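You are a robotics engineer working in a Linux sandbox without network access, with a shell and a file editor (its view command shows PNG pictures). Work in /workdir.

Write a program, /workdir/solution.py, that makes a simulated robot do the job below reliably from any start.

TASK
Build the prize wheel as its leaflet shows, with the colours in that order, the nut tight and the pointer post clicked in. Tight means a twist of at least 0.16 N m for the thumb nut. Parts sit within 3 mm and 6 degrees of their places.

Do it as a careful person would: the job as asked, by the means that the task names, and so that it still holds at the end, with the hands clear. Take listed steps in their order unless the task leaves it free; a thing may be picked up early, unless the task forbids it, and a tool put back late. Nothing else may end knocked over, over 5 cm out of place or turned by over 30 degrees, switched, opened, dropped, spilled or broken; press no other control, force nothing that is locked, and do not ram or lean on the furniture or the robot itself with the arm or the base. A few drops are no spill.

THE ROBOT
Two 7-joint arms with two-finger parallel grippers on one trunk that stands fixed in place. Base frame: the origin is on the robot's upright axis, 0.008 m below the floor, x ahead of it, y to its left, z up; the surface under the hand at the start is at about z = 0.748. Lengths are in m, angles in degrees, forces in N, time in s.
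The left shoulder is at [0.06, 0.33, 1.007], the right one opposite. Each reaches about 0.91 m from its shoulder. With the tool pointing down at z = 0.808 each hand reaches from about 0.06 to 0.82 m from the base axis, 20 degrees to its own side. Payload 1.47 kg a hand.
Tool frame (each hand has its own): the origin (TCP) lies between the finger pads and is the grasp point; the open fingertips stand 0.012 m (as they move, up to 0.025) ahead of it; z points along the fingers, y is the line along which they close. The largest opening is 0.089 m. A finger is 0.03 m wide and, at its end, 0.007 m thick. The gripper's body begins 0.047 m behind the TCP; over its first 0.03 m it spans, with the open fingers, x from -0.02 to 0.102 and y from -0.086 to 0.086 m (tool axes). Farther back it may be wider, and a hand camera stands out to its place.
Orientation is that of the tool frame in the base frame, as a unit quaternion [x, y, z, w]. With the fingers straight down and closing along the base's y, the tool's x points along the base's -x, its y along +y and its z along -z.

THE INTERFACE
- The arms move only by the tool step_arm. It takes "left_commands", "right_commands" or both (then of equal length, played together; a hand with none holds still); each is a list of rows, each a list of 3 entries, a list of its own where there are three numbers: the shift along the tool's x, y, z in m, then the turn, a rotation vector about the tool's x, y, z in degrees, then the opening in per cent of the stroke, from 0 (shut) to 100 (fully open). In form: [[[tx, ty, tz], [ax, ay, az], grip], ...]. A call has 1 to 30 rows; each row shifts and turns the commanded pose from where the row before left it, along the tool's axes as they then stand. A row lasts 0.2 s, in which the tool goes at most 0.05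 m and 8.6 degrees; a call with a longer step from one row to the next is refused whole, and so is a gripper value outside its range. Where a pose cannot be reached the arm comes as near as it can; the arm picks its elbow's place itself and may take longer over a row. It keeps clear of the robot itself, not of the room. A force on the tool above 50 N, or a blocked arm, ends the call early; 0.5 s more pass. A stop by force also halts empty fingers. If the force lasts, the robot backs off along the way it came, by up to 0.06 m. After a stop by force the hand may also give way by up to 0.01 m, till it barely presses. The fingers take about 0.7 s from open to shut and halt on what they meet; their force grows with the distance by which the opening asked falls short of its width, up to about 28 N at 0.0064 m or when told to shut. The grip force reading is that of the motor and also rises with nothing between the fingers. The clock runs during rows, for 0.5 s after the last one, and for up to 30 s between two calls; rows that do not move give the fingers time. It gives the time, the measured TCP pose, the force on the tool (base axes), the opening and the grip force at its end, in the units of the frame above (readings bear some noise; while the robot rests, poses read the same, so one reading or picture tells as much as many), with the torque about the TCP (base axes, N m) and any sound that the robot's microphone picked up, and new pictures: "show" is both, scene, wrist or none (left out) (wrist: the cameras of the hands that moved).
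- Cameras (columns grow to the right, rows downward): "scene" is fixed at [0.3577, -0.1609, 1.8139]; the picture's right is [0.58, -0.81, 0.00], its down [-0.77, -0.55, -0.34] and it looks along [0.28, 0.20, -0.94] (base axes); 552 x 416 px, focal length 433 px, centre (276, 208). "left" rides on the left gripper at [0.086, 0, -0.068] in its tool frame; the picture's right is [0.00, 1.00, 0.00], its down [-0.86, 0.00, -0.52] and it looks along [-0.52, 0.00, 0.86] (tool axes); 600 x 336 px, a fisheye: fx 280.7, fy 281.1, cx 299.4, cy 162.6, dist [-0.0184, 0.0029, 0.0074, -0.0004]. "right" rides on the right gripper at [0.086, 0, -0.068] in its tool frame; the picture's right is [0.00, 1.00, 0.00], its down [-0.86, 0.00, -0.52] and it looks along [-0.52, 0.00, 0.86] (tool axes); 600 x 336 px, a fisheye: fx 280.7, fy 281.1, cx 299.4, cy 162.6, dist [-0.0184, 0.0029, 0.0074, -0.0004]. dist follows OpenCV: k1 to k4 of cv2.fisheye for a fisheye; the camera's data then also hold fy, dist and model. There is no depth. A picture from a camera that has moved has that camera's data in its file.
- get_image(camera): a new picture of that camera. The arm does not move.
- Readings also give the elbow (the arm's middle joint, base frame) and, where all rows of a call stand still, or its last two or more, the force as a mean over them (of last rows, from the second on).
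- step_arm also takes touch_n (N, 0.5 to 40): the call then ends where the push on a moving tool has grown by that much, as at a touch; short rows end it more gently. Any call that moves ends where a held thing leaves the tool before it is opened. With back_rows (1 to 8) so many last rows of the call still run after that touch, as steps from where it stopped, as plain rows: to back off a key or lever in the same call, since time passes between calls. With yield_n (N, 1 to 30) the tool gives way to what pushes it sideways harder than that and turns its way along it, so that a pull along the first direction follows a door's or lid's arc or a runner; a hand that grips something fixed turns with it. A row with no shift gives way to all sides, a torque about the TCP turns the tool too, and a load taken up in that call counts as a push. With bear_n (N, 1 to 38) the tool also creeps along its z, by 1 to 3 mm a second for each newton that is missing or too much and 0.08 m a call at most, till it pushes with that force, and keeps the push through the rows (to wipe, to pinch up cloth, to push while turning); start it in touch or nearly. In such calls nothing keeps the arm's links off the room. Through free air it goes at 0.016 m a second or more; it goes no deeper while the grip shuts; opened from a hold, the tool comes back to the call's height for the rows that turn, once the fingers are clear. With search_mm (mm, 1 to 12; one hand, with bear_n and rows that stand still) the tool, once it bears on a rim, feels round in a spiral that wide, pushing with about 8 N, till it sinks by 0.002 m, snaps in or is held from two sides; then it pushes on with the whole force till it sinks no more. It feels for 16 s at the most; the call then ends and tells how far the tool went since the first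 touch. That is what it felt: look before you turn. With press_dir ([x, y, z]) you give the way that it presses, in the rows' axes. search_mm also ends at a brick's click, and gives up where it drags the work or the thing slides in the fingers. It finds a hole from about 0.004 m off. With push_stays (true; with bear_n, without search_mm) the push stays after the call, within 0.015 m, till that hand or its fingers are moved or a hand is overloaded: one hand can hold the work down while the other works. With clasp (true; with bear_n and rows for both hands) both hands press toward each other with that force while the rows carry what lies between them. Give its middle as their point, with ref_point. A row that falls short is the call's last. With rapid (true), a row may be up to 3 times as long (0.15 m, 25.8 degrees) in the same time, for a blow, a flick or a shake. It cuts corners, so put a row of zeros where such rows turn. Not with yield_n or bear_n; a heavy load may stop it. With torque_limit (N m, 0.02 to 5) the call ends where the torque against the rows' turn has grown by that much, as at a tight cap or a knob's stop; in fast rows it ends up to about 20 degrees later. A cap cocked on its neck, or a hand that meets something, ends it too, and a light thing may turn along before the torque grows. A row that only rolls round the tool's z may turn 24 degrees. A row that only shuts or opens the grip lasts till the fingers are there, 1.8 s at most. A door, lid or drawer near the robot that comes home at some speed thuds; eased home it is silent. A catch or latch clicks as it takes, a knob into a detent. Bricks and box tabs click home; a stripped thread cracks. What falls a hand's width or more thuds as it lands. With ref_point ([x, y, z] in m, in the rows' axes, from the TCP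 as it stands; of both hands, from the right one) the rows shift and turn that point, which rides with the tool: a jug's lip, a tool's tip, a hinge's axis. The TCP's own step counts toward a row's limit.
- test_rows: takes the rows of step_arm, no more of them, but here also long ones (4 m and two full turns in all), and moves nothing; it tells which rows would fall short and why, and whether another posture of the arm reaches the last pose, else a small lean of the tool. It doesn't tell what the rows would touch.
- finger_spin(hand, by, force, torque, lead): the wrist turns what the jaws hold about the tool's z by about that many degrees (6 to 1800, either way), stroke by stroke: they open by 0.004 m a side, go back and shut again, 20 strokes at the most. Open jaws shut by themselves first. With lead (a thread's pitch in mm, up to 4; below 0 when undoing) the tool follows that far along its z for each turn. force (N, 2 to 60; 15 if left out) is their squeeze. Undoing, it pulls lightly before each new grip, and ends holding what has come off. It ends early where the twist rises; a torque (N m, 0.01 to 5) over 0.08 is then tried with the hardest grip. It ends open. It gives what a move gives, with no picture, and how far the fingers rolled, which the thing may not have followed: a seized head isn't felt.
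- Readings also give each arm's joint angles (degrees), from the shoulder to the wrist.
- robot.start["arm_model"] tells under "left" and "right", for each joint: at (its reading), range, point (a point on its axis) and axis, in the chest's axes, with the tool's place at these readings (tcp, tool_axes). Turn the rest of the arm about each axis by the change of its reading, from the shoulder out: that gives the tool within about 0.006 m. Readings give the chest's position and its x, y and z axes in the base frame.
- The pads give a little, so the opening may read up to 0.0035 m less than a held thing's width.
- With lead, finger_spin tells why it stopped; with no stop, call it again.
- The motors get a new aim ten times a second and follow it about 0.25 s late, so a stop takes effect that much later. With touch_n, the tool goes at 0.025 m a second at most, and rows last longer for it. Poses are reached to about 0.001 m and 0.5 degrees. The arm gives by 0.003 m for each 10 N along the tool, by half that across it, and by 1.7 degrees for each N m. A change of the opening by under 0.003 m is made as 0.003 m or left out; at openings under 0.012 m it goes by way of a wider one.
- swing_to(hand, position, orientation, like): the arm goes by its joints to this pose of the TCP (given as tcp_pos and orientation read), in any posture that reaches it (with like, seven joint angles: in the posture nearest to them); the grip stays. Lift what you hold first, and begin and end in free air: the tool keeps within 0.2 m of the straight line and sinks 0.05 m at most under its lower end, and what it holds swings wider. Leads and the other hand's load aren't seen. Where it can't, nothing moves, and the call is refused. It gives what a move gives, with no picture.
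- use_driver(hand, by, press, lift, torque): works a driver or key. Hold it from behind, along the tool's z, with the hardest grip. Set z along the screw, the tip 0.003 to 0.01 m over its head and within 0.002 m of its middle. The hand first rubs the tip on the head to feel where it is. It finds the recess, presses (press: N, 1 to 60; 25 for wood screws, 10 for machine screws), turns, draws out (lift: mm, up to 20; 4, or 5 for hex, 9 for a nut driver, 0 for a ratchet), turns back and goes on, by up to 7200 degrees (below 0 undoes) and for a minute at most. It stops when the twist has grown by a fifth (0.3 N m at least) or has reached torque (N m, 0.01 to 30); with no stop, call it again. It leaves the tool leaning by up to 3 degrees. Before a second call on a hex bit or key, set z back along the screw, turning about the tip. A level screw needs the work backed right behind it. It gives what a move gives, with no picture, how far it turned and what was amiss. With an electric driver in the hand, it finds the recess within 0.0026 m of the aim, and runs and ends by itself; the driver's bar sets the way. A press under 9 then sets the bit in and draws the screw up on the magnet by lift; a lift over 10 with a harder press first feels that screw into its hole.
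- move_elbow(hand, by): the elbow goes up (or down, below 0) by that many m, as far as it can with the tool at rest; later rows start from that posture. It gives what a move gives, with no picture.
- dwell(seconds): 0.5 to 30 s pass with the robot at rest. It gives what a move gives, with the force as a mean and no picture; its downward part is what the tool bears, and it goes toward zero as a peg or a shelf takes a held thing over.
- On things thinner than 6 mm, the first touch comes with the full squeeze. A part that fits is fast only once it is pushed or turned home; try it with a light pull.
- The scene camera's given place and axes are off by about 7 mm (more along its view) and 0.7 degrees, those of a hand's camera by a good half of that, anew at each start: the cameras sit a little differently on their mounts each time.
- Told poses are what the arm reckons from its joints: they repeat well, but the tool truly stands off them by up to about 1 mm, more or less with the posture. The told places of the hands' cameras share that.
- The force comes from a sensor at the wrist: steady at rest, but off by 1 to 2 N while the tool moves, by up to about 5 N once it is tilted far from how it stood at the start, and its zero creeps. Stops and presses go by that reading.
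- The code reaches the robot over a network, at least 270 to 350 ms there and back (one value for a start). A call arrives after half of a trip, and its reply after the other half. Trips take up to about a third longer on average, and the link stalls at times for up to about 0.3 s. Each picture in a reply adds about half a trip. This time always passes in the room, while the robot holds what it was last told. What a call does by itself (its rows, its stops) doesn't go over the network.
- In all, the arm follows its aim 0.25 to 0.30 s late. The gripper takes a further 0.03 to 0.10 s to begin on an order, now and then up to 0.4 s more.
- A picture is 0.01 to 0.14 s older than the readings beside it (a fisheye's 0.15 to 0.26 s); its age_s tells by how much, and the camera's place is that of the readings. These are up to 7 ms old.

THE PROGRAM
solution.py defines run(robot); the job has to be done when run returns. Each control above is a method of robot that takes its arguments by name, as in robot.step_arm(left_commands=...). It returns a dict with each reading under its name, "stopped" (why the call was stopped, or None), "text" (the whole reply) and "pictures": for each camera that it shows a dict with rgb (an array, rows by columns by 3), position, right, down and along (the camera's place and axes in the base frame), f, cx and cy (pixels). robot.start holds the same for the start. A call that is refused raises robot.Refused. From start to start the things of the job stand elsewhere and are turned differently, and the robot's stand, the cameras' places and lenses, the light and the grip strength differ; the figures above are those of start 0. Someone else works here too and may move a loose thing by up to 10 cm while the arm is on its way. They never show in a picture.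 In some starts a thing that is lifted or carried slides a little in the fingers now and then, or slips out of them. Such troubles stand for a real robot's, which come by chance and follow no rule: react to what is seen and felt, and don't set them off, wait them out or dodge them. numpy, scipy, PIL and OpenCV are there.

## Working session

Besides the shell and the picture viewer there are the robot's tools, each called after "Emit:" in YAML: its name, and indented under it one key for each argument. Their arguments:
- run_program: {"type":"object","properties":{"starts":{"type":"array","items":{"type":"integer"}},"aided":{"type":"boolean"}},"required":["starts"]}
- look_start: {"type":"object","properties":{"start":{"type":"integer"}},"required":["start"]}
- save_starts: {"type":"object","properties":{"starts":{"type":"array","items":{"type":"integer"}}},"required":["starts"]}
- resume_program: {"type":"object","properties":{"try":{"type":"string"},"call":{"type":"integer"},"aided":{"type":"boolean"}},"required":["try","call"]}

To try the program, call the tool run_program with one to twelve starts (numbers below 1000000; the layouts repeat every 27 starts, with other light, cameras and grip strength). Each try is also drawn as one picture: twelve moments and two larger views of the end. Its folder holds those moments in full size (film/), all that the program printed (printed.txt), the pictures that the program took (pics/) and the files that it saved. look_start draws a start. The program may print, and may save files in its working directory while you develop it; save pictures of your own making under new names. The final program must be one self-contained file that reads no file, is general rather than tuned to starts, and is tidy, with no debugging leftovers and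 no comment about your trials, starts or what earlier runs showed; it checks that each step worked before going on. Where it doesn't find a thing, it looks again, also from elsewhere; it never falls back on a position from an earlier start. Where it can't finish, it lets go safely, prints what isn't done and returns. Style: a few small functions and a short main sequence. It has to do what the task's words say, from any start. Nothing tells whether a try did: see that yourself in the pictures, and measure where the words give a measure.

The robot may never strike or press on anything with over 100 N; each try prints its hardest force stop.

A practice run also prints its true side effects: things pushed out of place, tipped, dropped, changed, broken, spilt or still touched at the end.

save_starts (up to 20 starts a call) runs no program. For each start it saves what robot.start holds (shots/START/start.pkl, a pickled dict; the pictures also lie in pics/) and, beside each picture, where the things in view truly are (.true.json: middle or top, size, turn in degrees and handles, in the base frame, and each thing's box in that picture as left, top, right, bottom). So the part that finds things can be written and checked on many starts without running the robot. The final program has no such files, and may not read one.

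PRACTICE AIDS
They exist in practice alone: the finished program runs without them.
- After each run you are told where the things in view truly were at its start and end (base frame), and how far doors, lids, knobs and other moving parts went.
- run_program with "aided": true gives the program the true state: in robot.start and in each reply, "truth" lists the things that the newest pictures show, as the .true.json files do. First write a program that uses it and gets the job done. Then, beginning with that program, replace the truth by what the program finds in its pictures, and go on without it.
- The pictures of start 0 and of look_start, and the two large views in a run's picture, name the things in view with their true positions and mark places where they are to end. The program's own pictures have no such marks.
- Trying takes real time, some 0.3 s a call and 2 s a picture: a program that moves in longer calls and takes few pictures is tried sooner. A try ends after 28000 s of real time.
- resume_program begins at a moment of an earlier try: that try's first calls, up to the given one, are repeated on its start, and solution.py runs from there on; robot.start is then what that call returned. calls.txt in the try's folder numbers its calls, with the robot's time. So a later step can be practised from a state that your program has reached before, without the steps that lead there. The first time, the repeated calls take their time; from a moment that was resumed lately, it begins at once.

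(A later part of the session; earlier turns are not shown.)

```bash
cd /workdir && cat src/e_bench.py
```

```text
# ---------------------------------------------------------------- the bench and the ways across it

WEDGE_COLOURS = ('red', 'yellow', 'green', 'blue')
ROUGH_TOP = 745
HANDY_SPOTS = (500, 0), (620, -200), (620, 200)


class Bench:
    """What is known of the work place. Things are listed in the order in which they are best told apart."""

    def __init__(self, robot):
        self.arms = [Arm(robot, 'right'), Arm(robot, 'left')]
        self.top, self.axes, self.half_width, self.clutter, self.snags = ROUGH_TOP, flat(), 500, None, []
        self.foot, self.disc = Thing('foot', FOOT, 'black'), Thing('disc', DISC, 'white')
        self.leaflet, self.holder = Thing('leaflet', LEAFLET, 'paper'), Thing('holder', HOLDER, 'wood')
        self.wedges = [Thing(colour + ' wedge', WEDGE, colour) for colour in WEDGE_COLOURS * 2]
        self.cover, self.pointer = Thing('cover', COVER, 'brass'), Thing('pointer', POINTER, 'red')
        self.bearing, self.nut = Thing('bearing', BEARING, 'steel'), Thing('nut', NUT, 'black')
        self.post = Thing('post', POST, 'steel')
        self.things = [self.foot, self.disc, self.leaflet, *self.wedges, self.cover, self.holder, self.post,
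                       self.pointer, self.bearing, self.nut]
        self.built = [self.foot]

    def others(self, *things):
        return [thing for thing in self.things if thing.pose is not None and thing not in things]

    def wheel(self):
        return [thing for thing in self.built if thing in (self.disc, *self.wedges, self.cover)]

    def stand(self):
        return [thing for thing in self.built if thing not in self.wheel()]

    def astray(self, thing):
        """Whether it lies or leans on something else."""
        return thing.shape is not POST and not np.allclose(thing.pose[2], (0, 0, 1, self.top), atol=0.01)

    def beyond(self, points):
        """How far the points lie over a neighbour's place."""
        return abs(apply(inv(self.axes), points)[..., 1]) - self.half_width

    def room(self, points, *ignored, limit=40):
        """How far each point is from the nearest thing."""
        room = np.full(len(points), float(limit))
        for thing in self.others(*ignored):
            local = apply(inv(thing.pose), points)
            near = (norm(local[:, :2], axis=1) < thing.shape.radius + limit) & (local[:, 2] < thing.shape.height + limit)
            room[near] = np.minimum(room[near], thing.distance(points[near]))
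        return room

    def clearance(self, points, *ignored):
        """The least distance of the points from the things and from what the neighbours may have standing there."""
        neighbours = np.maximum(40 - self.beyond(points), points[:, 2] - self.top - 170)
        if self.clutter:
            aside = self.clutter.query(points[:, :2], distance_upper_bound=50)[0]
            neighbours = np.where(aside > CELL, np.maximum(neighbours, aside), neighbours)
        leaflet = np.inf if self.leaflet.pose is None else self.leaflet.distance(points).min() - 5
        return min(self.room(points, *ignored).min(), leaflet, max(neighbours.min(), neighbours.min() / 2))

    def bare_spots(self, margin, *ignored):
        spots = lattice(np.arange(300, 800, 10), np.arange(-400, 450, 10), [self.top])
        return spots[(self.room(spots, *ignored, limit=margin) >= margin) & (self.beyond(spots) < -margin)]

    def free_spots(self, thing):
        """Bare spots for a thing: one between the hands, then one before each."""
        spots = self.bare_spots(thing.shape.radius + 25, thing)
        if not len(spots):
            raise Trouble('there is no room on the table')
        return [flat(*spots[norm(spots[:, :2] - handy, axis=1).argmin()]) for handy in HANDY_SPOTS]


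def stance(arm, pose, joints=None):
    """The numbers that tool_pose takes, the yaw counted through as the wrist's roll is."""
    near = arm.azimuth(pose[:3, 3]) + arm.side * (arm.posture(pose)[0] if joints is None else joints)[6]
    yaw = near + wrap(bearing_of(pose[:, 1]) + 90 - near)
    return np.array([*pose[:3, 3], yaw, bearing_of((-pose[2, 2], pose[2, 0])), -np.degrees(np.arcsin(pose[2, 1]))])


def clear_route(bench, arm, corners):
    """Stops along the corners, raised as little as keeps the hand and its load off everything; None if there are none."""
    def swept(start, end):
        poses = [tool_pose(*place) for place in np.linspace(start, end, 2 + int(max(abs(end - start) / (15, 15, 30, 10, 10, 10))))]
        load = [apply(pose @ arm.hold, arm.load.shape.points) for pose in poses if arm.load]
        return bench.clearance(np.vstack([arm.body(pose, arm.opening) for pose in poses] + load), arm.load)

    stride, turn, margin = (130, 45, 16) if arm.load else (220, 90, 30)
    stops = corners[:1]
    for start, end in zip(corners, corners[1:]):
        legs = np.ceil(max(norm((end - start)[:3]) / stride, *abs(end - start)[3:] * (1, 2, 2) / turn))
        stops += list(np.linspace(start, end, int(legs) + 1)[1:])
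    up, lifts = np.eye(6)[2], []
    for start, end in zip(stops, stops[1:]):
        needed = min([margin] + [swept(stop, stop) - 2 for stop in (start, end) if stop is stops[0] or stop is stops[-1]])
        lifts.append(next((lift for lift in (0, 12, 25, 40, 60, 90, 130, 180, 240, 300)
                           if swept(start + lift * up, end + lift * up) >= needed), None))
    if None in lifts:
        return None
    route = [stop + max(before, after) * up for stop, before, after in zip(stops, [0, *lifts], [*lifts, 0])]
    route = route[0 if lifts[0] else 1:] + (stops[-1:] if lifts[-1] else [])
    return route if all(arm.posture(tool_pose(*stop))[2] > 1 for stop in route) else None


def shortest_route(bench, arm, start, end):
    """The shortest clear way, drawing back toward the robot first or last if need be."""
    routes, back = [], -np.eye(6)[0]
    for first, last in sorted(lattice((0, 90, 200), (0, 90, 200)), key=sum):
        if not routes or min(routes)[0] > norm((end - start)[:3]) + 100:
            route = clear_route(bench, arm, [start, start + first * back, end + last * back, end])
            if route:
                routes.append((norm(np.diff([start, *route], axis=0)[:, :3], axis=1).sum(), len(routes), route))
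    if not routes:
        raise Blocked(f'the {arm.hand} arm has no clear way')
    return min(routes)[2]


def travel(bench, arm, goal):
    """Goes to a pose. One that the arm can't get to is noted as a snag, so that another is chosen next time."""
    start, end = stance(arm, arm.pose, arm.joints), stance(arm, goal)
    try:
        route = shortest_route(bench, arm, start, end) if max(abs(end - start)) > 3 else []
        for start, end in zip([start, *route], route):
            parts = 1 + int(abs(arm.sideways(tool_pose(*end)) - arm.sideways(arm.pose)) / 0.18)
            for stop in np.linspace(start, end, parts + 1)[1:]:
                arm.swing(tool_pose(*stop))
    except Blocked:
        bench.snags.append(goal)
        raise


def park(bench, arm):
    travel(bench, arm, tool_pose(360, 500 * arm.side, bench.top + 330, 30 * arm.side, 0))


def park_both(bench):
    for arm in bench.arms:
        park(bench, arm)


def go(bench, arm, goal):
    for other in bench.arms:
        if other is not arm:
            park(bench, other)
    travel(bench, arm, goal)


def look(bench, arm, pose=None):
    """A view from that pose, with its colours taken against the bare table's."""
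    if pose is not None:
        go(bench, arm, pose)
    view = arm.view()
    table = view.tones(bench.bare_spots(15))
    if len(table) > 20:
        arm.table_tone = np.median(table, 0)
    view.tone -= arm.table_tone
    return view


def look_down(bench, place, aside=0):
    """A wide view of a place from above, by the nearer hand."""
    arm = bench.arms[int(place[1, 3] > 0)]
    arm.grip = FULL_OPENING
    out = place[:2, 3] - arm.shoulder[:2]
    facing = flat(*arm.shoulder[:2], bench.top, bearing_of(out))
    return look(bench, arm, facing @ tool_pose(np.clip(norm(out) - 30, 340, 660), aside, 200, 0, 22))


# ---------------------------------------------------------------- getting to know the bench

Guess = namedtuple('Guess', 'shape pose spread merit', defaults=[0])


def overview(bench, aside):
    """Views of the whole table: three by the left hand, then three by the right."""
    return [look(bench, arm, tool_pose(x, aside * arm.side, bench.top + 335, 0, tilt))
            for arm in bench.arms[::-1] for x, tilt in ((460, 10), (580, 22), (680, 35))]


def whole_plan(bench, views):
    return Plan(views, (620, 40, bench.top), (420, 620))


def plan_round(bench, views, thing, margin):
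    return Plan(views, (*thing.pose[:2, 3], bench.top), (thing.shape.radius + margin,) * 2)


def find_borders(bench, views):
    """The work place is the widest stretch of the table's colour; its sides run where that stretch is narrowest.

    Beyond them, whatever no view shows as bare table counts as a neighbour's clutter.
    """
    plans = [whole_plan(bench, some) for some in (views, *([view] for view in views))]
    masks = [plans[0].mask('table')] + [plan.mask('table') + plan.mask('shaded table') for plan in plans]
    table, *bare = (cv2.morphologyEx(np.uint8(mask), cv2.MORPH_OPEN, np.ones((7, 7))) for mask in masks)
    _, labels, stats, _ = cv2.connectedComponentsWithStats(table)
    points = plans[0].points
    outline = cv2.convexHull(np.float32(points[labels == 1 + stats[1:, cv2.CC_STAT_AREA].argmax(), :2]))[:, 0]
    axes = min((flat(yaw=yaw) for yaw in np.arange(-20, 20, 0.25)), key=lambda axes: np.ptp(outline @ axes[:2, 1]))
    across = outline @ axes[:2, 1]
    bench.axes, bench.half_width = axes @ flat(y=(across.max() + across.min()) / 2), np.ptp(across) / 2
    bench.clutter = KDTree(points[~np.any(bare, 0) & (bench.beyond(points) > 40), :2])


def possible_places(bench, thing, plan):
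    """Where in the plan a thing may be: in the work place, not inside other things, and not where one of its colour shows."""
    places = plan.points.reshape(-1, 3)
    unlike = [other for other in bench.things if other.colour not in (thing.colour, bench.leaflet.colour)]
    possible = bench.room(places + (0, 0, 2), thing, limit=5) >= (5 if plan.middle[2] < bench.top + 3 else 0)
    for height in (2, 34):
        possible &= bench.room(level(places[:, :2], bench.top + height), thing, *unlike) > 10
    aside, ahead = (-150, 550) if thing is bench.leaflet else (40, 255)
    return (possible & (bench.beyond(places) < aside) & (places[:, 0] > ahead)).reshape(plan.seen.shape)


def guesses(bench, thing, plan):
    """Where the plan suggests that a thing stands."""
    possible = possible_places(bench, thing, plan)
    if thing is bench.leaflet:
        return [Guess(LEAFLET, plan.best_place(LEAFLET_HEM, thing.colour, possible, range(-24, 25, 2))[1], (10, 25, 0, 0, 0, 3))]
    score, pose = plan.best_place(thing.upright, thing.colour, possible)
    return [Guess(thing.upright, pose, (6, 6, 0, 0, 0, thing.upright.twist))] if score > 0.55 else []


def wild_guesses(bench, thing, plan):
    """The same for a thing that was dropped: it may have any side up, and lie or lean on other things."""
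    shapes = [thing.upright, *thing.upright.fallen]
    if thing is bench.post:
        _, shoulders = plan.raised(52).best_place(shapes.pop(0), thing.colour, possible_places(bench, thing, plan))
        yield Guess(POST, raised(shoulders, -52), (5, 5, 0, 0, 0, 20))
        yield Guess(POST, raised(bench.holder.pose, 4), (3, 3, 0, 0, 0, 0))
        yield Guess(POST, bench.foot.pose @ flat(SOCKET_RADIUS, z=10), (3, 3, 0, 0, 0, 0))
        yield Guess(POST, bench.foot.pose @ frame((SOCKET_RADIUS + 4, 0, 20), (0, -33, 0)), (4, 3, 3, 0, 10, 0))
    for height in (0, 6, 16, 34):
        layer = plan.raised(height)
        layer.seen &= possible_places(bench, thing, layer)
        for shape in shapes:
            score, pose = layer.best_place(shape, thing.colour, layer.seen)
            for lean in [] if score < 0.4 else [(0, 0), *ring(28, 8)] if height == 16 else [(0, 0)]:
                leaning = pose @ about(frame(shape.corners[0].mean(0)), (0, 0, 0, *lean, 0))
                yield Guess(shape, leaning, (6, 6, *((5, 12, 12) if height else (0, 0, 0)), shape.twist), 0.8 * (score - 0.7))


def doubt(bench, thing, views):
    """What speaks against the way a dropped thing seems to lie. Only its print tells which side of a wedge is up."""
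    face = apply(thing.pose @ thing.shape.stand, lattice(range(-45, 0, 2), (-5, 0, 5), [3]))
    printed = any(len(tones) > 30 and np.median(tones.std(0)) > 0.1 for tones in (view.tones(face) for view in views))
    wrong_side = thing.upright is WEDGE and printed == thing.tipped()
    unpropped = np.clip(bench.room(apply(thing.pose, thing.shape.points), thing).min() / 35, 0.1, 0.3)
    return unpropped * bench.astray(thing) + 0.05 * thing.tipped() + 0.3 * wrong_side


def find(bench, thing, plan, needed=0.2, dropped=False):
    """Looks for a thing in a plan, and tells whether its edges match those in the views as well as needed."""
    trials, lean = [(needed, thing.shape, thing.pose)], thing.lean()
    twins = [other for other in bench.others(thing) if other.upright is thing.upright]
    for thing.shape, thing.pose, spread, merit in (wild_guesses if dropped else guesses)(bench, thing, plan):
        match = fit(plan.views, [thing], spread, () if dropped else bench.others()) + merit + 0.06 * lean @ thing.lean()
        if all(apart(thing.pose, twin.pose) > 10 for twin in twins):
            trials.append((match - (dropped and doubt(bench, thing, plan.views)), thing.shape, thing.pose))
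    match, thing.shape, thing.pose = max(trials, key=lambda trial: trial[0])
    return match > needed


def seek(bench, thing):
    """Looks for a thing from two sides where it was last; failing that, where it seems to be in a view of the whole table."""
    handled = bool(thing.shape.grips)
    for aside, needed in ((0, 0.35), (240, 0.3), (130, 0.25), (350, 0.2)):
        if aside:
            plan = whole_plan(bench, overview(bench, aside))
            if find(bench, thing, plan, dropped=handled) and not handled:
                return
        if thing.pose is not None:
            plan = plan_round(bench, [look_down(bench, thing.pose, side) for side in (-45, 45)], thing, 200)
            if find(bench, thing, plan, needed, dropped=handled):
                return
    raise Trouble(f'the {thing.name} is nowhere to be seen')


def find_all(bench, views, things):
    """Looks for the things afresh and gives those that it misses. The post is taken to stand in its holder."""
    find_borders(bench, views)
    plan, missed = whole_plan(bench, views), []
    for thing in things:
        thing.pose = None
    for thing in things:
        if thing is bench.post:
            thing.pose = None if bench.holder in missed else raised(bench.holder.pose, 4)
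        elif not find(bench, thing, plan):
            missed.append(thing)
    return missed


def spot_to_feel(bench, views):
    """A spot that both hands reach with ease and where the views show nothing but table."""
    plan = whole_plan(bench, views)
    spots = plan.points.reshape(-1, 3)
    bare = cv2.distanceTransform(cv2.medianBlur(np.uint8(plan.mask('table')), 5), cv2.DIST_L2, 3).ravel() * CELL
    return spots[np.argmax(np.minimum(bare, bench.room(spots, limit=55)) - norm(spots[:, :2] - HANDY_SPOTS[0], axis=1) / 8), :2]


def feel_table(bench, arm, spot):
    """The table's height, by touch."""
    arm.jaws(20)
    above = tool_pose(*spot, bench.top + 25 + fingertip(20), arm.azimuth(spot), 0)
    go(bench, arm, raised(above, 60))
    felt = not arm.touches(above, 5, 6) and arm.touches(raised(above, -58))
    height = arm.pose[2, 3] - fingertip(arm.opening)
    arm.line(raised(above, 60))
    arm.jaws(FULL_OPENING)
    if not felt:
        raise Trouble('the table was not felt')
    return height


def calibrate(bench, arm, far_views):
    """Finds how the camera sits on the hand from views of the foot from all round. Gives where this hand sees the foot."""
    out = bench.foot.pose[:2, 3] - arm.shoulder[:2]
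    x, y = arm.shoulder[:2] + unit(out) * min(norm(out) - 30, 680)
    views = [look(bench, arm, tool_pose(x, y, bench.top + 140, bearing_of(out) + roll, tilt))
             for roll, tilt in ((-130, 0), (-65, 0), (0, 25), (65, 0), (130, 0))]
    if fit(far_views + views, [bench.foot], (10, 10, 0, 0, 0, 5), mount_spread=(6, 6, 15, 1, 1, 1)) < 0.5:
        raise Trouble(f'the views of the {arm.hand} camera do not agree')
    return bench.foot.pose


def survey(bench, aside):
    """Finds the things roughly, then the table's height and the errors of the hands and cameras, and then the things exactly."""
    right, left = bench.arms
    bench.top = ROUGH_TOP
    right.mount[:] = left.mount[:] = left.bias[:] = 0
    views = overview(bench, aside)
    if bench.foot in find_all(bench, views, bench.things):
        seek(bench, bench.foot)
    spot = spot_to_feel(bench, views)
    bench.top = feel_table(bench, right, spot)
    move(bench.others(), flat(z=bench.top - ROUGH_TOP))
    foot = calibrate(bench, right, views[3:])
    left.bias[2] = bench.top - feel_table(bench, left, spot)
    left.bias[:2] = (foot - calibrate(bench, left, views[:3]))[:2, 3]
    bench.foot.pose = foot
    for thing in find_all(bench, overview(bench, aside), bench.things[1:]):
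        seek(bench, thing)
    bench.post.pose = raised(bench.holder.pose, 4)
    if norm(left.bias) > 6 or bench.room(level([spot], bench.top))[0] < 25:
        raise Trouble('something was moved while the hands measured')


def colours_round(view, middle, radii):
    """The colours of a wheel's eight fields, anticlockwise from its x axis; None unless each clearly comes twice."""
    colours = []
    for field in range(8):
        turns = 45 * field + np.arange(-10, 11, 5)
        points = np.array([(middle @ flat(yaw=turn) @ flat(radius))[:3, 3] for radius in radii for turn in turns])
        tones = view.tones(points)
        colours += [colour for colour in WEDGE_COLOURS if has_colour(tones, colour).sum() > 0.5 * len(points)]
    return colours if sorted(colours) == sorted(WEDGE_COLOURS * 2) else None


def read_leaflet(bench):
    """The colours in the leaflet's view from above, anticlockwise from the pointer."""
    arm = bench.arms[0]
    for back, aside in ((170, -126), (200, -170), (190, -70)):
        view = look(bench, arm, bench.leaflet.pose @ tool_pose(-back, aside, 160, 0, 40))
        drawing = bench.leaflet.pose @ flat(-96) @ frame(turn=(0, -63.2, 0)) @ flat(44, -126)
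        colours = colours_round(view, drawing, (13, 16, 19, 22, 25))
        if colours:
            return colours
    raise Trouble('the leaflet could not be read')


def get_ready(bench):
    """Surveys the bench and reads the leaflet, starting over from other viewpoints if anything fails to add up."""
    for aside in (240, 210, 270, 240):
        try:
            survey(bench, aside)
            return read_leaflet(bench)
        except Trouble as trouble:
            print('Mishap:', trouble)
    raise Trouble('the work place could not be made out')
```

```bash
cd /workdir && cat src/b_parts.py src/c_vision.py; cat t_seek.py
```

```text
# ---------------------------------------------------------------- the kit

def ring(radius, count=32):
    angles = np.arange(count) * 2 * np.pi / count
    return radius / np.cos(np.pi / count) * np.c_[np.cos(angles), np.sin(angles)]


def oblong(length, width, x=0, yaw=0):
    corners = np.array([(-1, -1, 0), (1, -1, 0), (1, 1, 0), (-1, 1, 0)]) * (length / 2, width / 2, 0)
    return apply(flat(yaw=yaw) @ flat(x), corners)[:, :2]


def level(outline, height):
    return np.c_[outline, np.full(len(outline), height)]


class Shape:
    """Convex prisms (outline, bottom, top), further edges (outline, heights), and fillers: prisms whose edges don't show.

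    It looks the same after a turn by period (0: round). Its grips tell, for turns of the hand about its z axis,
    its width between the pads, how far above its underside the fingertips stay, and what speaks against that grip.
    Each of its falls (a yaw and the turn about x and y that undoes it) leaves it lying as another shape, gripped at the pinch.
    """

    def __init__(self, prisms, lines=(), period=360, grips=(), fillers=(), stand=np.eye(4), falls=(), pinch=(0, 0, 0)):
        self.period, self.grips, self.stand = period, grips, stand
        self.twist = {0: 0, 45: 22}.get(period, 6)
        loops = [level(outline, height) for outline, *heights in [*prisms, *lines] for height in heights]
        sides = [side for loop in loops for side in zip(loop, np.roll(loop, -1, 0))]
        for outline, bottom, top in prisms:
            if len(outline) < 5 and top - bottom > 10:
                sides += zip(level(outline, bottom), level(outline, top))
        marks = [(a + (b - a) * (i + 0.5) / count, unit(b - a)) for a, b in sides
                 for count in [max(1, int(norm(b - a) ** 0.6 - 1))] for i in range(count)]
        self.points = apply(stand, [point for point, _ in marks])
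        self.ahead = apply(stand, [point + 0.1 * tangent for point, tangent in marks])
        self.corners = [apply(stand, np.vstack([level(outline, z) for z in heights])) for outline, *heights in [*prisms, *fillers]]
        faces = [np.unique(ConvexHull(corners).equations.round(5), axis=0) for corners in self.corners]
        self.faces, self.firsts = np.vstack(faces), np.cumsum([0] + [len(f) for f in faces[:-1]])
        self.radius, self.height = np.hypot(*np.vstack(self.corners)[:, :2].T).max(), np.vstack(self.corners)[:, 2].max()
        self.fallen = []
        for yaw, *turn in falls:
            lying = self.resting(inv(frame(pinch) @ flat(yaw=yaw) @ frame(turn=(*turn, 0))))
            across = apply(lying, np.vstack(self.corners))[:, 1]
            lying[1, 3] -= (across.min() + across.max()) / 2
            lying_grips = all_round(np.ptp(across), 1.5) if 180 in turn and not period else by_faces(0, np.ptp(across), 1.5, 0, 30)
            self.fallen.append(Shape(prisms, lines, period if 180 in turn else 360, lying_grips, fillers, lying))

    def resting(self, pose):
        """The pose, raised or lowered so that the shape's lowest corner is at height zero."""
        return raised(pose, -apply(pose, np.vstack(self.corners))[:, 2].min())


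class Thing:
    def __init__(self, name, shape, colour, pose=None):
        self.name, self.upright, self.shape, self.colour, self.pose = name, shape, shape, colour, pose

    def tipped(self):
        return self.shape is not self.upright

    def lean(self):
        """Which way, and how far, its top is turned to the side."""
        return np.zeros(2) if self.pose is None else (self.pose @ self.shape.stand)[:2, 2]

    def outside(self, points):
        """How far the points lie outside each of its faces."""
        return apply(inv(self.pose), points) @ self.shape.faces[:, :3].T + self.shape.faces[:, 3]

    def distance(self, points):
        return np.maximum.reduceat(self.outside(points), self.shape.firsts, 1).min(1)

    def hides(self, points, eye):
        near, far = self.outside(points) + 0.2, self.outside([eye]) + 0.2
        crossing = near / (near - far + 1e-9)
        enter = np.maximum.reduceat(np.where(near > far, crossing, 0), self.shape.firsts, 1)
        leave = np.minimum.reduceat(np.where(near > far, 1, crossing), self.shape.firsts, 1)
        return (np.maximum(enter, 0) < leave).any(1)


def move(things, motion):
    for thing in things:
        thing.pose = motion @ thing.pose


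def all_round(width, floor, blind=0):
    """Grips on a round shank; blind is the drawback of having the camera on the side of the x axis."""
    return [(turn, width, floor, blind * max(np.cos(np.radians(turn)), 0)) for turn in range(0, 360, 15)]


def by_faces(turn, width, floor, drawback=0, skew=0):
    """Grips from two opposite sides, up to skew off square; the closing jaws turn the part straight."""
    return [(turn + side + off, width, floor, drawback + abs(off) * 1.5) for side in (0, 180) for off in range(-skew, skew + 1, 6)]


PEG_RADIUS, SOCKET_RADIUS, SPINDLE_TOP = 88.8, 125.7, 70
THREAD_LENGTH, PITCH, TIGHT = 7.5, 1.25, 0.22
ON_THE_RIM = frame((0, 0, 4.5), (0, -5, 0))
FOOT = Shape([(ring(79.8, 60), 0, 10), (oblong(62, 30, 108.5), 0, 7), (oblong(23.8, 28, SOCKET_RADIUS), 0, 23),
              (ring(4, 12), 0, SPINDLE_TOP)], [(oblong(14.3, 19.4, SOCKET_RADIUS), 23)])
BEARING = Shape([(ring(19.8), 0, 10)], [(ring(4.2, 12), 10)], 0, all_round(39.8, 1.5), falls=[(0, 0, 90)], pinch=(0, 0, 5))
RIBS = [oblong(86, 2.7, 59, 22.5 + 45 * k) for k in range(8)]
DISC = Shape([], [(ring(16), 27), (ring(105.1, 60), 10), (ring(102, 60)[::-1], 10)] + [(rib, 10.2) for rib in RIBS], 45, all_round(32, 12),
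             [(ring(16), 5, 27), (ring(105, 60), 0, 8)])
WEDGE = Shape([(np.array([(19.5, 6.5), (19.5, -6.5), *[(100.2 * np.cos(a), 100.2 * np.sin(a)) for a in np.linspace(-0.379, 0.379, 9)]])
                - (PEG_RADIUS, 0), 0, 6)], grips=all_round(12, 8.5, 6), fillers=[(ring(6, 10), 0, 24)],
              falls=[(49, -46, 142), (-49, 46, 142)], pinch=(-29, 0, 3))
COVER = Shape([(ring(25.9), 0, 18.3)], [(ring(3.8, 12)[::-1], 18.3), (ring(16.6), 0)], 0, all_round(51.8, 3),
              falls=[(0, 0, 90), (0, 0, -90), (0, 0, 180)], pinch=(0, 0, 9))
NUT = Shape([(ring(14.3), 6, 16)], [(ring(4, 12), 16)], 0, all_round(29, 3), [(ring(8, 12), 0, 6)],
            falls=[(0, 0, 90), (0, 0, 180)], pinch=(0, 0, 11))
POST = Shape([(oblong(12, 18), 0, 56), (oblong(6, 10), 56, 69.5)], period=180, grips=by_faces(0, 18, 32),
             falls=[(0, 0, 90), (90, 0, 90)], pinch=(0, 0, 38))
POINTER = Shape([(oblong(22.2, 24.2), 0, 15.5), (np.array([(11, -11.8), (52.5, 0), (11, 11.8)]), 0, 4)],
                [(oblong(6.6, 10)[::-1], 0, 15.5)],
                grips=by_faces(0, 24, 2, 0, 24) + by_faces(90, 22, 6, 15, 24) + by_faces(45, 28, 6, 60, 12) + by_faces(135, 28, 6, 60, 12),
                falls=[(90, 0, 90), (-90, 0, 90), (0, 0, 90), (0, 0, 180)], pinch=(0, 0, 4))
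HOLDER = Shape([(oblong(40, 80), 0, 14)], period=180)
LEAFLET = Shape([(np.array([(-96, 0), (97, 0), (38, 265)]), -210, 210)], stand=frame(turn=(90, 0, 0)))
SPOT = Shape([(ring(3, 6), -1, 0)], grips=all_round(0, 0))
LEAFLET_HEM = Shape([(oblong(24, 424, -85), 0, 1)])


# ---------------------------------------------------------------- measuring by edges

# Which way the colour (in Lab) changes on entering a thing of that colour; for the others, any change is an edge.
ENTERING = {'red': (0, 0.85, 0.5), 'yellow': (0, 0, 1), 'green': (0, -0.85, 0.5), 'blue': (0, 0, -1), 'white': (1, 0, 0)}


def visible_edges(view, things, others):
    """Points on the things' edges that the view can show, points a little further along, and the change of colour there."""
    eye, edges = view.camera()[:3, 3], []
    for thing in things:
        points = apply(thing.pose, thing.shape.points)
        side = np.sign((eye - points) @ (thing.pose @ thing.shape.stand)[:3, 2])
        edges.append((points, apply(thing.pose, thing.shape.ahead), np.outer(side, ENTERING.get(thing.colour, (0, 0, 0)))))
    points, ahead, entering = map(np.vstack, zip(*edges))
    shown = view.shows(points)
    for thing in {*things, *others}:
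        shown[shown] = ~thing.hides(points[shown], eye)
    return points[shown], ahead[shown], entering[shown]


def edge_peaks(view, pixels, across, entering, reach):
    """The four strongest colour steps on a line through each pixel: where they lie and how much they count."""
    steps = np.arange(-reach - 1, reach + 1.1, 0.5)
    line = pixels[:, None] + steps[:, None] * across[:, None]
    strip = sum(sample(view.lab, line + across[:, None, ::-1] * (k, -k), cv2.INTER_CUBIC) for k in (-1, 0, 1)) / 3
    change = strip[:, 2:] - strip[:, :-2]
    slope = np.where(entering.any(1)[:, None], (change * entering[:, None]).sum(2).clip(0), norm(change, axis=2))
    before, here, after = slope[:, :-2], slope[:, 1:-1], slope[:, 2:]
    peak = here * (here >= before) * (here > after) * sample(view.clear, line[:, 2:-2], cv2.INTER_NEAREST)
    place = steps[2:-2] + np.clip((before - after) / np.minimum(before - 2 * here + after, -1e-6), -1, 1) / 4
    best = np.argsort(-peak, 1)[:, :4]
    strength = np.take_along_axis(peak, best, 1) ** 2
    return np.take_along_axis(place, best, 1), strength / (strength + 6)


def best_match(slopes, places, weights, reach):
    """The unknowns (in units of their spread) that put the most points on edges, and each point's match."""
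    guesses = np.random.default_rng(0).uniform(-1.2, 1.2, (40, slopes.shape[1]))
    guesses[0] = 0
    for blur in np.geomspace(max(reach / 6, 0.7), 0.7, 10):
        misses = places - (guesses @ slopes.T)[..., None]
        matches = weights * np.exp(-0.5 * (misses / blur) ** 2)
        miss, match = np.take_along_axis(misses, matches.argmax(2)[..., None], 2)[..., 0], matches.max(2)
        stiffness = slopes.T * match[:, None] @ slopes + np.eye(slopes.shape[1])
        guesses += np.linalg.solve(stiffness, (match * miss @ slopes - guesses)[..., None])[..., 0]
    best = np.argmax(match.sum(1) - (guesses ** 2).sum(1))
    return guesses[best], match[best]


def fit(views, things, spread, others=(), pivot=None, mount_spread=(0,) * 6):
    """Moves the things as one until their edges lie on those in the views, and gives the share that do.

    spread bounds the shift and the turn in the pivot's axes; with mount_spread the camera's mount is fitted too.
    """
    pivot = things[0].pose if pivot is None else pivot
    spread = np.array([*spread, *mount_spread], float)
    for share in (1, 0.5, 0.25):
        changes, rows = np.diag(spread * share)[spread > 0], []
        for view in views:
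            points, ahead, entering = visible_edges(view, things, others)
            if len(points) < 12:
                continue
            pixels = view.project(points)
            across = unit(view.project(ahead) - pixels)[:, ::-1] * (1, -1)
            moves = [about(view.camera(), -change[6:]) @ about(pivot, change[:6]) for change in changes / 100]
            slopes = np.transpose([((view.project(apply(move, points)) - pixels) * across).sum(1) * 100 for move in moves])
            reach = int(min(2 + 1.3 * norm(slopes, axis=1).max(), 40))
            rows.append((slopes, *edge_peaks(view, pixels, across, entering, reach)))
        if not rows:
            return 0
        amounts, match = best_match(*map(np.vstack, zip(*rows)), reach)
        change = amounts @ changes
        views[0].mount += change[6:]
        move(things, about(pivot, change[:6]))
    return match.mean()


def fit_from(starts, views, things, spread, others=(), pivot=None):
    """Fits from each of the starts (a pose of the first thing, how unlikely it is) and keeps the best outcome."""
    trials = []
    for pose, doubt in starts:
        move(things, pose @ inv(things[0].pose))
        trials.append((fit(views, things, spread, others, pivot) - doubt, things[0].pose))
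    match, pose = max(trials, key=lambda trial: trial[0])
    move(things, pose @ inv(things[0].pose))
    return match


# ---------------------------------------------------------------- finding by colour and outline

# Bounds of hue, chroma and lightness, all taken against the table's own colour.
COLOURS = {
    'red': ((15, 48), (0.35, 9), (-9, 9)),
    'yellow': ((68, 100), (0.35, 9), (-9, 9)),
    'green': ((112, 178), (0.18, 9), (-9, 9)),
    'blue': ((-140, -85), (0.12, 9), (-9, 9)),
    'wood': ((52, 71), (0.3, 0.9), (-9, 9)),
    'black': ((-180, 180), (0, 0.25), (-9, 0)),
    'white': ((-180, 180), (0, 0.3), (-0.2, 9)),
    'paper': ((-180, 180), (0, 0.3), (-0.2, 9)),
    'steel': ((-180, 180), (0, 0.35), (-0.7, 9)),
    'brass': ((60, 110), (0, 9), (-9, 9)),
    'table': ((-180, 180), (0, 0.06), (-0.6, 0.25)),
    'shaded table': ((-160, -100), (0, 0.16), (-0.6, 0.15)),
}
CELL = 2


def edge_field(image, faint):
    """Two channels that tell the direction of the edges in an image, whatever their contrast."""
    across, down = (np.atleast_3d(cv2.Scharr(image, -1, *order)) / 32 for order in ((1, 0), (0, 1)))
    field = np.dstack([(across ** 2 - down ** 2).sum(2), (2 * across * down).sum(2)])
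    return field / (norm(field, axis=2, keepdims=True) + np.float32(faint ** 2))


def overlap(image, pattern):
    return cv2.filter2D(image, -1, pattern, borderType=cv2.BORDER_CONSTANT)


def has_colour(tone, colour):
    """Black counts by its depth, pale and shiny things by their warmth or glare: so they stand out in any light or shadow."""
    red, green, blue = np.moveaxis(tone, -1, 0)
    tint = (red - green, (red + green) / 2 - blue)
    hue, chroma, lightness = bearing_of(tint), np.hypot(*tint), (red + green + blue) / 3
    inside = np.all([(low <= value) & (value <= high) for value, (low, high) in zip((hue, chroma, lightness), COLOURS[colour])], 0)
    if colour in ('white', 'paper', 'steel', 'brass'):
        glare = (lightness > 0.15) & (chroma < 0.3)
        return (inside | glare) * np.clip((red - blue) / 0.11 + lightness.clip(0) / 0.3, -1, 1.2)
    return inside * (-2 * lightness if colour == 'black' else 1)


class Plan:
    """What some views show of low things on a level plane, as seen from straight above."""

    def __init__(self, views, middle, half):
        self.views, self.middle, self.half = views, middle, half
        xs, ys = (np.arange(-h, h, CELL) + m for h, m in zip(half, middle))
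        self.points = lattice(xs, ys, [middle[2]]).reshape(len(xs), len(ys), 3)
        tone = edges = total = 0
        for view in views:
            pixels = view.project(self.points + (0, 0, 8))
            weight = sample(view.clear, pixels, cv2.INTER_NEAREST) * unit(view.camera()[:3, 3] - self.points)[..., 2] ** 12
            weight = np.float32(weight[..., None])
            image = sample(view.tone, pixels)
            tone, edges, total = tone + weight * image, edges + weight * edge_field(image, 0.04), total + weight
        self.seen, self.edges = total[..., 0] > 1e-7, cv2.GaussianBlur(edges / (total + 1e-12), (0, 0), 0.7)
        self.tone = tone / (total + 1e-12)

    def raised(self, height):
        return Plan(self.views, np.add(self.middle, (0, 0, height)), self.half)

    def mask(self, colour):
        return np.float32(has_colour(self.tone, colour) * self.seen)

    def best_place(self, shape, colour, allowed, turns=None):
        """Where among the allowed places a shape's colour and outline suit best: a score up to 1 and the pose."""
        turns = np.arange(0, shape.period or 1, 6) if turns is None else turns
        mask, half, found = self.mask(colour), int(shape.radius / CELL) + 8, []
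        for turn in turns:
            inside = np.zeros((2 * half + 1,) * 2, np.float32)
            for corners in shape.corners:
                outline = apply(flat(yaw=turn), corners)[:, 1::-1] / CELL + half
                cv2.fillConvexPoly(inside, cv2.convexHull(np.int32(outline * 16)), 1, shift=4)
            around = cv2.dilate(inside, np.ones((11, 11))) - cv2.dilate(inside, np.ones((5, 5)))
            rim = edge_field(cv2.GaussianBlur(inside, (0, 0), 0.8), 0.4)
            rim /= norm(rim, axis=2).sum()
            filled = overlap(mask, inside / inside.sum() - around / around.sum()).clip(0, 1)
            edged = sum(map(overlap, cv2.split(self.edges), cv2.split(rim))).clip(0)
            score = allowed * np.sqrt(filled * edged) / overlap(np.float32(self.seen), inside / inside.sum()).clip(0.7)
            found.append((score.max(), flat(*self.points.reshape(-1, 3)[score.argmax()], turn)))
        return max(found, key=lambda place: place[0])
from fh import *
import time
def seeks(d,ns=None):
    pics=allpics(d)
    for f in load(d):
        if f.get('seek') and (f['n'] in ns if ns else len(f['views'])==2):
            b,a,v=scene(f); b.axes,b.half_width=f['axes'],f['hw']; vs=[]
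            for st,p in zip(f['views'],pics[f['pic']-len(f['views']):f['pic']]):
                v=scene(dict(f,arm=st,file=p))[2]; v.tone-=f['tones'][st['hand']=='left']; vs.append(v)
            yield f,b,b.things[f['things'][0]],vs
_fit=S.fit; Q=[]
def fit(views,things,*a,**k):
    z=things[0].pose[2,3]; q=_fit(views,things,*a,**k); Q.append((round(float(q),2),[things[0].upright,*things[0].upright.fallen].index(things[0].shape),round(z-TOP))); return q
S.fit=fit
if __name__=='__main__':
  ims=[]
  for arg in sys.argv[1:]:
    d,*ns=arg.split(':')
    for f,b,t,vs in seeks('runs/'+d,[int(n) for n in ns]):
        TOP=b.top; Q.clear(); t0=time.time(); r=S.find(b,t,S.plan_round(b,vs,t,200) if len(vs)==2 else S.whole_plan(b,vs),0,True); tr=true(f,t)
        c=S.apply(t.pose,np.vstack(t.shape.corners)); c=(c.min(0)+c.max(0))/2
        print(d,f['n'],t.name,[t.upright,*t.upright.fallen].index(t.shape),'z',round(t.pose[2,3]-b.top),'lean',round(np.degrees(np.arccos(np.clip((t.pose@t.shape.stand)[2,2],-1,1)))),'yaw',round(S.yaw_of(t.pose)),tr and ('true',tr[1]['tilt'],tr[1]['yaw']+90,np.int32(c-np.array(tr[1]['centre'])*1000).tolist()),sorted(Q)[::-1][:3],round(time.time()-t0))
        for v in vs[-2:]:
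            img=cv2.resize(v.lens['rgb'][...,::-1],None,fx=2,fy=2,interpolation=cv2.INTER_CUBIC)
            for u in (v.project(S.visible_edges(v,[t],b.others())[0])+.5)*2-.5: cv2.circle(img,(int(round(u[0])),int(round(u[1]))),1,(255,0,255),-1)
            ims.append(cv2.getRectSubPix(img,(240,240),tuple(map(float,np.clip(2*v.project(np.array(tr[1]['centre'])*1000 if tr else c),120,(1080,550)))))[::-1,::-1])
  ims+=[ims[0]*0]*(-len(ims)%6); cv2.imwrite('v/a.png',np.vstack([np.hstack(ims[i:i+6]) for i in range(0,len(ims),6)]))
```

```bash
cd /workdir && cat src/z_dev.py | head -170; cat lg.sh; ls runs | tail -8
```

```text
# ================= development only =================
import pickle, time, traceback, os
np.set_printoptions(suppress=True, precision=1, linewidth=220)
_D = dict(n=0, t=0, truth=[], log=None, bench=None, img={}, depth=0)
def LOG(*a):
    if _D['log'] is None: _D['log'] = open('log.txt', 'w')
    __import__('builtins').print(*a, file=_D['log'], flush=True)
class _Robot:
    def __init__(s, r): s.r = r; s.start = r.start; s.Refused = r.Refused
    def __getattr__(s, name):
        def call(**kw):
            _D['n'] += 1
            hand = kw.get('hand') or ('left' if 'left_commands' in kw else 'right')
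            opts = {k: v for k, v in kw.items() if k not in ('hand', 'left_commands', 'right_commands', 'position', 'orientation', 'like', 'press_dir')}
            try: r = getattr(s.r, name)(**kw)
            except s.Refused as e:
                LOG('   #', _D['n'], name, hand, 'REFUSED', e, kw); raise
            _D['pics'] = _D.get('pics', 0) + len(r.get('pictures') or ())
            if r.get('truth'): _D['truth'] = r['truth']
            if 'time_s' not in r: return r
            ex = [l[:150] for l in r['text'].split('\n') if l and not l.startswith(('left_', 'right_', 'chest', 'time_s', 'picture', 'truth')) and 'joints allow' not in l]
            LOG('   #', _D['n'], r['time_s'], name[:5], hand[0], len(kw.get(hand + '_commands', [])) or '', opts or '', np.array(r[hand + '_tcp_pos']) * 1000, 'F', r[hand + '_ft_force'], 'Tz', r[hand + '_wrist_torque'][2], 'w', round(r[hand + '_grip_width'] * 1000, 1),
                np.int32(r[hand + '_joint angles']) if name == 'swing_to' else '', ex or '')
            if any('heard' in l and 'snap' not in l for l in ex): print('#', _D['n'], [l for l in ex if 'heard' in l])
            return r
        return call
def _true(thing):
    best = None
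    for t in _D['truth']:
        n = t['name']
        if not all(w in n for w in thing.name.split()) or (thing.name == 'pointer' and 'post' in n): continue
        c = np.array(t['centre']) * 1000; p = flat(c[0], c[1], t['foot_top_z'][0] * 1000, t['yaw'] + 90)
        p = p @ (flat(-30.3) if 'foot' in n else flat(28.8) if 'wedge' in n else flat(yaw=180) @ flat(-20.3) if n == 'red pointer' else flat())
        if best is None or apart(p, thing.pose) < best[0]: best = apart(p, thing.pose), p, t
    if best is None: return ''
    return f"err {(thing.pose - best[1])[:3, 3]} {wrap(yaw_of(thing.pose) - yaw_of(best[1]), thing.shape.period or .01):.1f} tilt {best[2]['tilt']}"
_view_init = View.__init__
def _vi(self, picture, arm):
    _view_init(self, picture, arm); self.state = dict(mount=arm.mount.copy(), bias=arm.bias.copy(), pose=arm.pose, opening=arm.opening, hand=arm.hand, lens={k: v for k, v in picture.items() if k != 'rgb'})
View.__init__ = _vi
_fit = fit
def fit(views, things, spread, others=(), pivot=None, **kw):
    if len(views) == 1 and _D['bench']:
        b = _D['bench']; _D.setdefault('fits', []).append(dict(n=_D['n'], pic=_D['pics'], arm=views[0].state, things=[b.things.index(t) for t in things], poses=[t.pose for t in b.things],
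                                                               spread=spread, others=[b.things.index(t) for t in others], pivot=pivot, truth=_D['truth'], top=b.top))
    p0 = things[0].pose; pv = p0 if pivot is None else pivot
    q = _fit(views, things, spread, others, pivot, **kw)
    if 'quiet' in _D:
        _D['quiet'].append((round(float(q), 2), [things[0].upright, *things[0].upright.fallen].index(things[0].shape), round(p0[2, 3] - _D['bench'].top))); return q
    LOG('  fit', things[0].name, len(things), round(q, 2), *between(pv, things[0].pose @ inv(p0) @ pv), 'at', things[0].pose[:3, 3], round(yaw_of(things[0].pose), 1), _true(things[0]) if len(views) == 1 else '', views[0].mount.round(2).tolist() if kw else '')
    if len(views) == 1:
        v = views[0]; key = _D['n']
        if key not in _D['img']:
            img = ((v.lens['rgb'][..., ::-1] / 255.) ** .75 * 255).astype(np.uint8); img[v.clear == 0] = img[v.clear == 0] * (1, .7, .7)
            _D['img'] = {key: cv2.resize(img, None, fx=2, fy=2, interpolation=cv2.INTER_CUBIC)}; col = (255, 0, 255)
        else: col = (255, 255, 0)
        img = _D['img'][key]
        for u in (v.project(visible_edges(v, things, others)[0]) + .5) * 2 - .5: cv2.circle(img, (int(round(u[0])), int(round(u[1]))), 1, col, -1)
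        cv2.imwrite(f'fit_{key:03d}.jpg', img[::-1, ::-1][:, 200:1000])
    return q
_find = find
def find(b, thing, plan, *a, **kw):
    views = plan.views
    if not kw.get('dropped'): return _find(b, thing, plan, *a)
    _D.setdefault('fits', []).append(dict(seek=1, n=_D['n'], pic=_D['pics'], arm=views[-1].state, views=[v.state for v in views], things=[b.things.index(thing)], poses=[t.pose for t in b.things],
        truth=_D['truth'], top=b.top, axes=b.axes, hw=b.half_width, tones=[a.table_tone for a in b.arms], built=[b.things.index(t) for t in b.built]))
    _D['quiet'] = []; r = _find(b, thing, plan, *a, **kw); q = _D.pop('quiet')
    LOG('  FIND', thing.name, r, 'shape', [thing.upright, *thing.upright.fallen].index(thing.shape), *([] if thing.pose is None else [thing.pose[:3, 3] - (0, 0, b.top), round(yaw_of(thing.pose)), 'lean', round(np.degrees(np.arccos(min(thing.pose[2, 2], 1)))), _true(thing)]), sorted(q)[::-1][:4])
    ims = []
    for v in views[-2:] if thing.pose is not None else []:
        img = cv2.resize(((v.lens['rgb'][..., ::-1] / 255.) ** .75 * 255).astype(np.uint8), None, fx=2, fy=2, interpolation=cv2.INTER_CUBIC)
        for u in (v.project(visible_edges(v, [thing], b.others())[0]) + .5) * 2 - .5: cv2.circle(img, (int(round(u[0])), int(round(u[1]))), 1, (255, 0, 255), -1)
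        ims.append(cv2.getRectSubPix(img, (300, 300), tuple(map(float, np.clip(2 * v.project(thing.pose[:3, 3]), 150, (1050, 520)))))[::-1, ::-1])
    if ims: cv2.imwrite(f"seek_{_D['n']:03d}.jpg", np.hstack(ims))
    return r
_best_place = Plan.best_place
def _bp(self, shape, colour, *a):
    r = _best_place(self, shape, colour, *a); 'quiet' in _D or LOG('  place', colour, round(shape.radius), round(float(r[0]), 2), r[1][:3, 3], round(yaw_of(r[1]))); return r
Plan.best_place = _bp
def _wrap(name):
    f = globals()[name]
    def g(*a, **k):
        what = ' '.join(x.name if isinstance(x, Thing) else x.hand for x in a if isinstance(x, (Thing, Arm)))
        t = time.process_time(); LOG('>', name, what)
        if isinstance(a[0], Bench): _D['bench'] = a[0]
        if name == 'assemble': _save(a[0])
        try: r = f(*a, **k)
        except Trouble as e:
            if not getattr(e, 'said', 0): e.said = 1; LOG('! TROUBLE', name, what, e); _DROP or print('#', _D['n'], end=' ')
            raise
        if name == 'read_leaflet': _D['colours'] = r
        if isinstance(r, Grasp): LOG('<', name, what, round(r.cost, 1), r.arm and (r.arm.hand, round(bearing_of(r.tool[:, 1]) + 90), round(bearing_of((-r.tool[2, 2], r.tool[2, 0])))), 'cpu', round(time.process_time() - t, 1))
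        elif isinstance(r, (bool, np.bool_, float, str)) or name == 'read_leaflet': LOG('<', name, what, r)
        return r
    globals()[name] = g
def _save(b):
    pickle.dump(dict(colours=_D.get('colours'), top=b.top, axes=b.axes, hw=b.half_width, clutter=np.int16(b.clutter.data[b.beyond(level(b.clutter.data, 0)) < 160]), poses=[t.pose for t in b.things], built=[b.things.index(t) for t in b.built],
                     arms=[(a.mount, a.bias, a.table_tone) for a in b.arms]), open(f"state_{_D['n']:03d}.pkl", 'wb'))
for _n in 'survey feel_table calibrate read_leaflet assemble fetch best_grasp locate seek take_hold set_down bring slide_on lay_in screw_on click_in check_seat let_go review true_up lead_by_peg turn_wheel lift relay_grasp drag_clear'.split(): _wrap(_n)
_DROP = {}
if _DROP:
    _print = print
    def print(*a, **k):
        if not (a[0] == 'Mishap:' and 'slipped' in str(a[1])): _print(_D['n'], *a, **k)
    _rng = np.random.default_rng(int(time.time() * 1000) % 2 ** 31); _swing = Arm.swing; _left = {}
    def _dropswing(self, pose):
        t = self.load; far = apart(self.aim, pose)
        if t and _left.setdefault(t, _DROP.get(t.name.split()[-1], 0)) > 0 and (_rng.random() < .35 or apart(pose, _D['bench'].foot.pose) < (135 if t.name[:2] == 'po' else 100)):
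            if _DROP.get('high'): pose = raised(pose, _DROP['high']); self.line(raised(self.aim, _DROP['high']))
            if _DROP.get('flip') and t.upright in (WEDGE, POINTER, NUT):
                pose = raised(self.aim, _D['bench'].top + 62 - t.pose[2, 3]); self.line(pose); a = _rng.uniform(-50, 50) + self.azimuth(pose[:3, 3])
                pose = about(flat(*pose[:3, 3], a), (0, 0, 0, 0, -_rng.uniform(40, 55) + bearing_of((-pose[2, 2], pose[2, 0])), 0)) @ pose; self.line(pose)
            _left[t] -= 1; shift, turn = between(self.aim, pose); n = int(max(norm(shift) / 24, norm(turn) / 7, 2)) + 1; k = int(_rng.integers(0, n)); w = self.opening
            ps = [self.aim @ frame(shift * s, turn * s) for s in np.linspace(0, 1, n + 1)]; ps += [ps[-1]] * 2
            rows = [[(a / 1000).tolist(), b.tolist(), (w + 12) / .888 if i >= k else 0] for i, (a, b) in enumerate(between(p, q) for p, q in zip(ps, ps[1:]))]
            self.load = None; self.call(self.robot.step_arm, pose, **{self.hand + '_commands': rows}); t.pose = pose @ self.hold
            self.jaws(FULL_OPENING); self.line(stand_off(self.aim, 50)); v = self.view(); cv2.imwrite(f"drop_{_D['n']:03d}.jpg", v.lens['rgb'][..., ::-1])
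            LOG('DROP', t.name, k, n, 'h', round(t.pose[2, 3] - _D['bench'].top), _true(t)); self.line(pose); self.load = t; self.jaws(0)
        _swing(self, pose)
    Arm.swing = _dropswing
    if _DROP.get('refuse'):
        _sd = set_down; _sw2 = Arm.swing
        def set_down(b, arm, goal):
            _left.setdefault('zone', goal @ inv(arm.hold)); _sd(b, arm, goal)
        def _refswing(self, pose):
            if self.load and 'zone' in _left and apart(pose, _left['zone']) < 50 and pose[2, 2] > -.9:
                LOG('FAKE REFUSAL', pose[:3, 3]); raise Blocked('fake refusal')
            _sw2(self, pose)
        Arm.swing = _refswing
    if _DROP.get('skip'):
        _asm = assemble; _seek = seek
        def seek(b, t):
            _left[t.name] = _left.get(t.name, 0) + 1
            if _left[t.name] > 7: raise KeyError(t.name)
            _seek(b, t)
        def assemble(b, t, *a, **k):
            _left[t.name] = 0
            try: _asm(b, t, *a, **k)
            except (Trouble, KeyError) as e: print('SKIP', t.name); LOG('SKIP', t.name); let_go(b)
_RESUME = None
if _RESUME:
    _S = pickle.loads(_RESUME); _todo = _S['built'][1:]; _assemble = assemble
    def survey(b, *_):
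        b.top, b.axes, b.half_width = _S['top'], _S['axes'], _S['hw']; b.clutter = KDTree(_S['clutter']) if 'clutter' in _S else None
        for t, p in zip(b.things, _S['poses']): t.pose = p
        for a, v in zip(b.arms, _S['arms']): a.mount, a.bias, a.table_tone = v
        _D['n'] = _S['n']
    def read_leaflet(b): return _S.get('colours') or ['red', 'yellow', 'blue', 'green'] * 2
    def assemble(b, *a, **k):
        if _todo: b.built.append(b.things[_todo.pop(0)])
        else: _assemble(b, *a, **k)
_run = run
def run(robot):
    try: _run(_Robot(robot))
    except Exception: LOG(traceback.format_exc()); print(traceback.format_exc()[-700:])
    pickle.dump(_D.get('fits'), open('fits.pkl', 'wb'))
    print('calls', _D['n'], 'cpu', round(time.process_time()))
#!/bin/bash
# lg.sh run from [to]
L=$(ls -d /workdir/runs/$1/ | tail -1)log.txt
sed -n "/$2/,/${3:-ZZZZ}/p" $L | grep -v "^   #.* swing [lr] .*\] *$\|^> \|  place" | sed 's/; the commanded pose.*//; s/; the comm.*//; s/the force on the tool changed by as much as was asked/TOUCH/; s/ (\(left\|right\) hand)//; s/the \(left\|right\) tool went since the first touch/went/; s/ step_//; s/stopped in //; s/^   //' | tr -d "'{}\"" | tr -s ' ' | cut -c1-${W:-190}
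061_start832700
061_start940596
061_start94448
062_start454687
063_start2704
063_start2707
063_start2713
063_start2723
```

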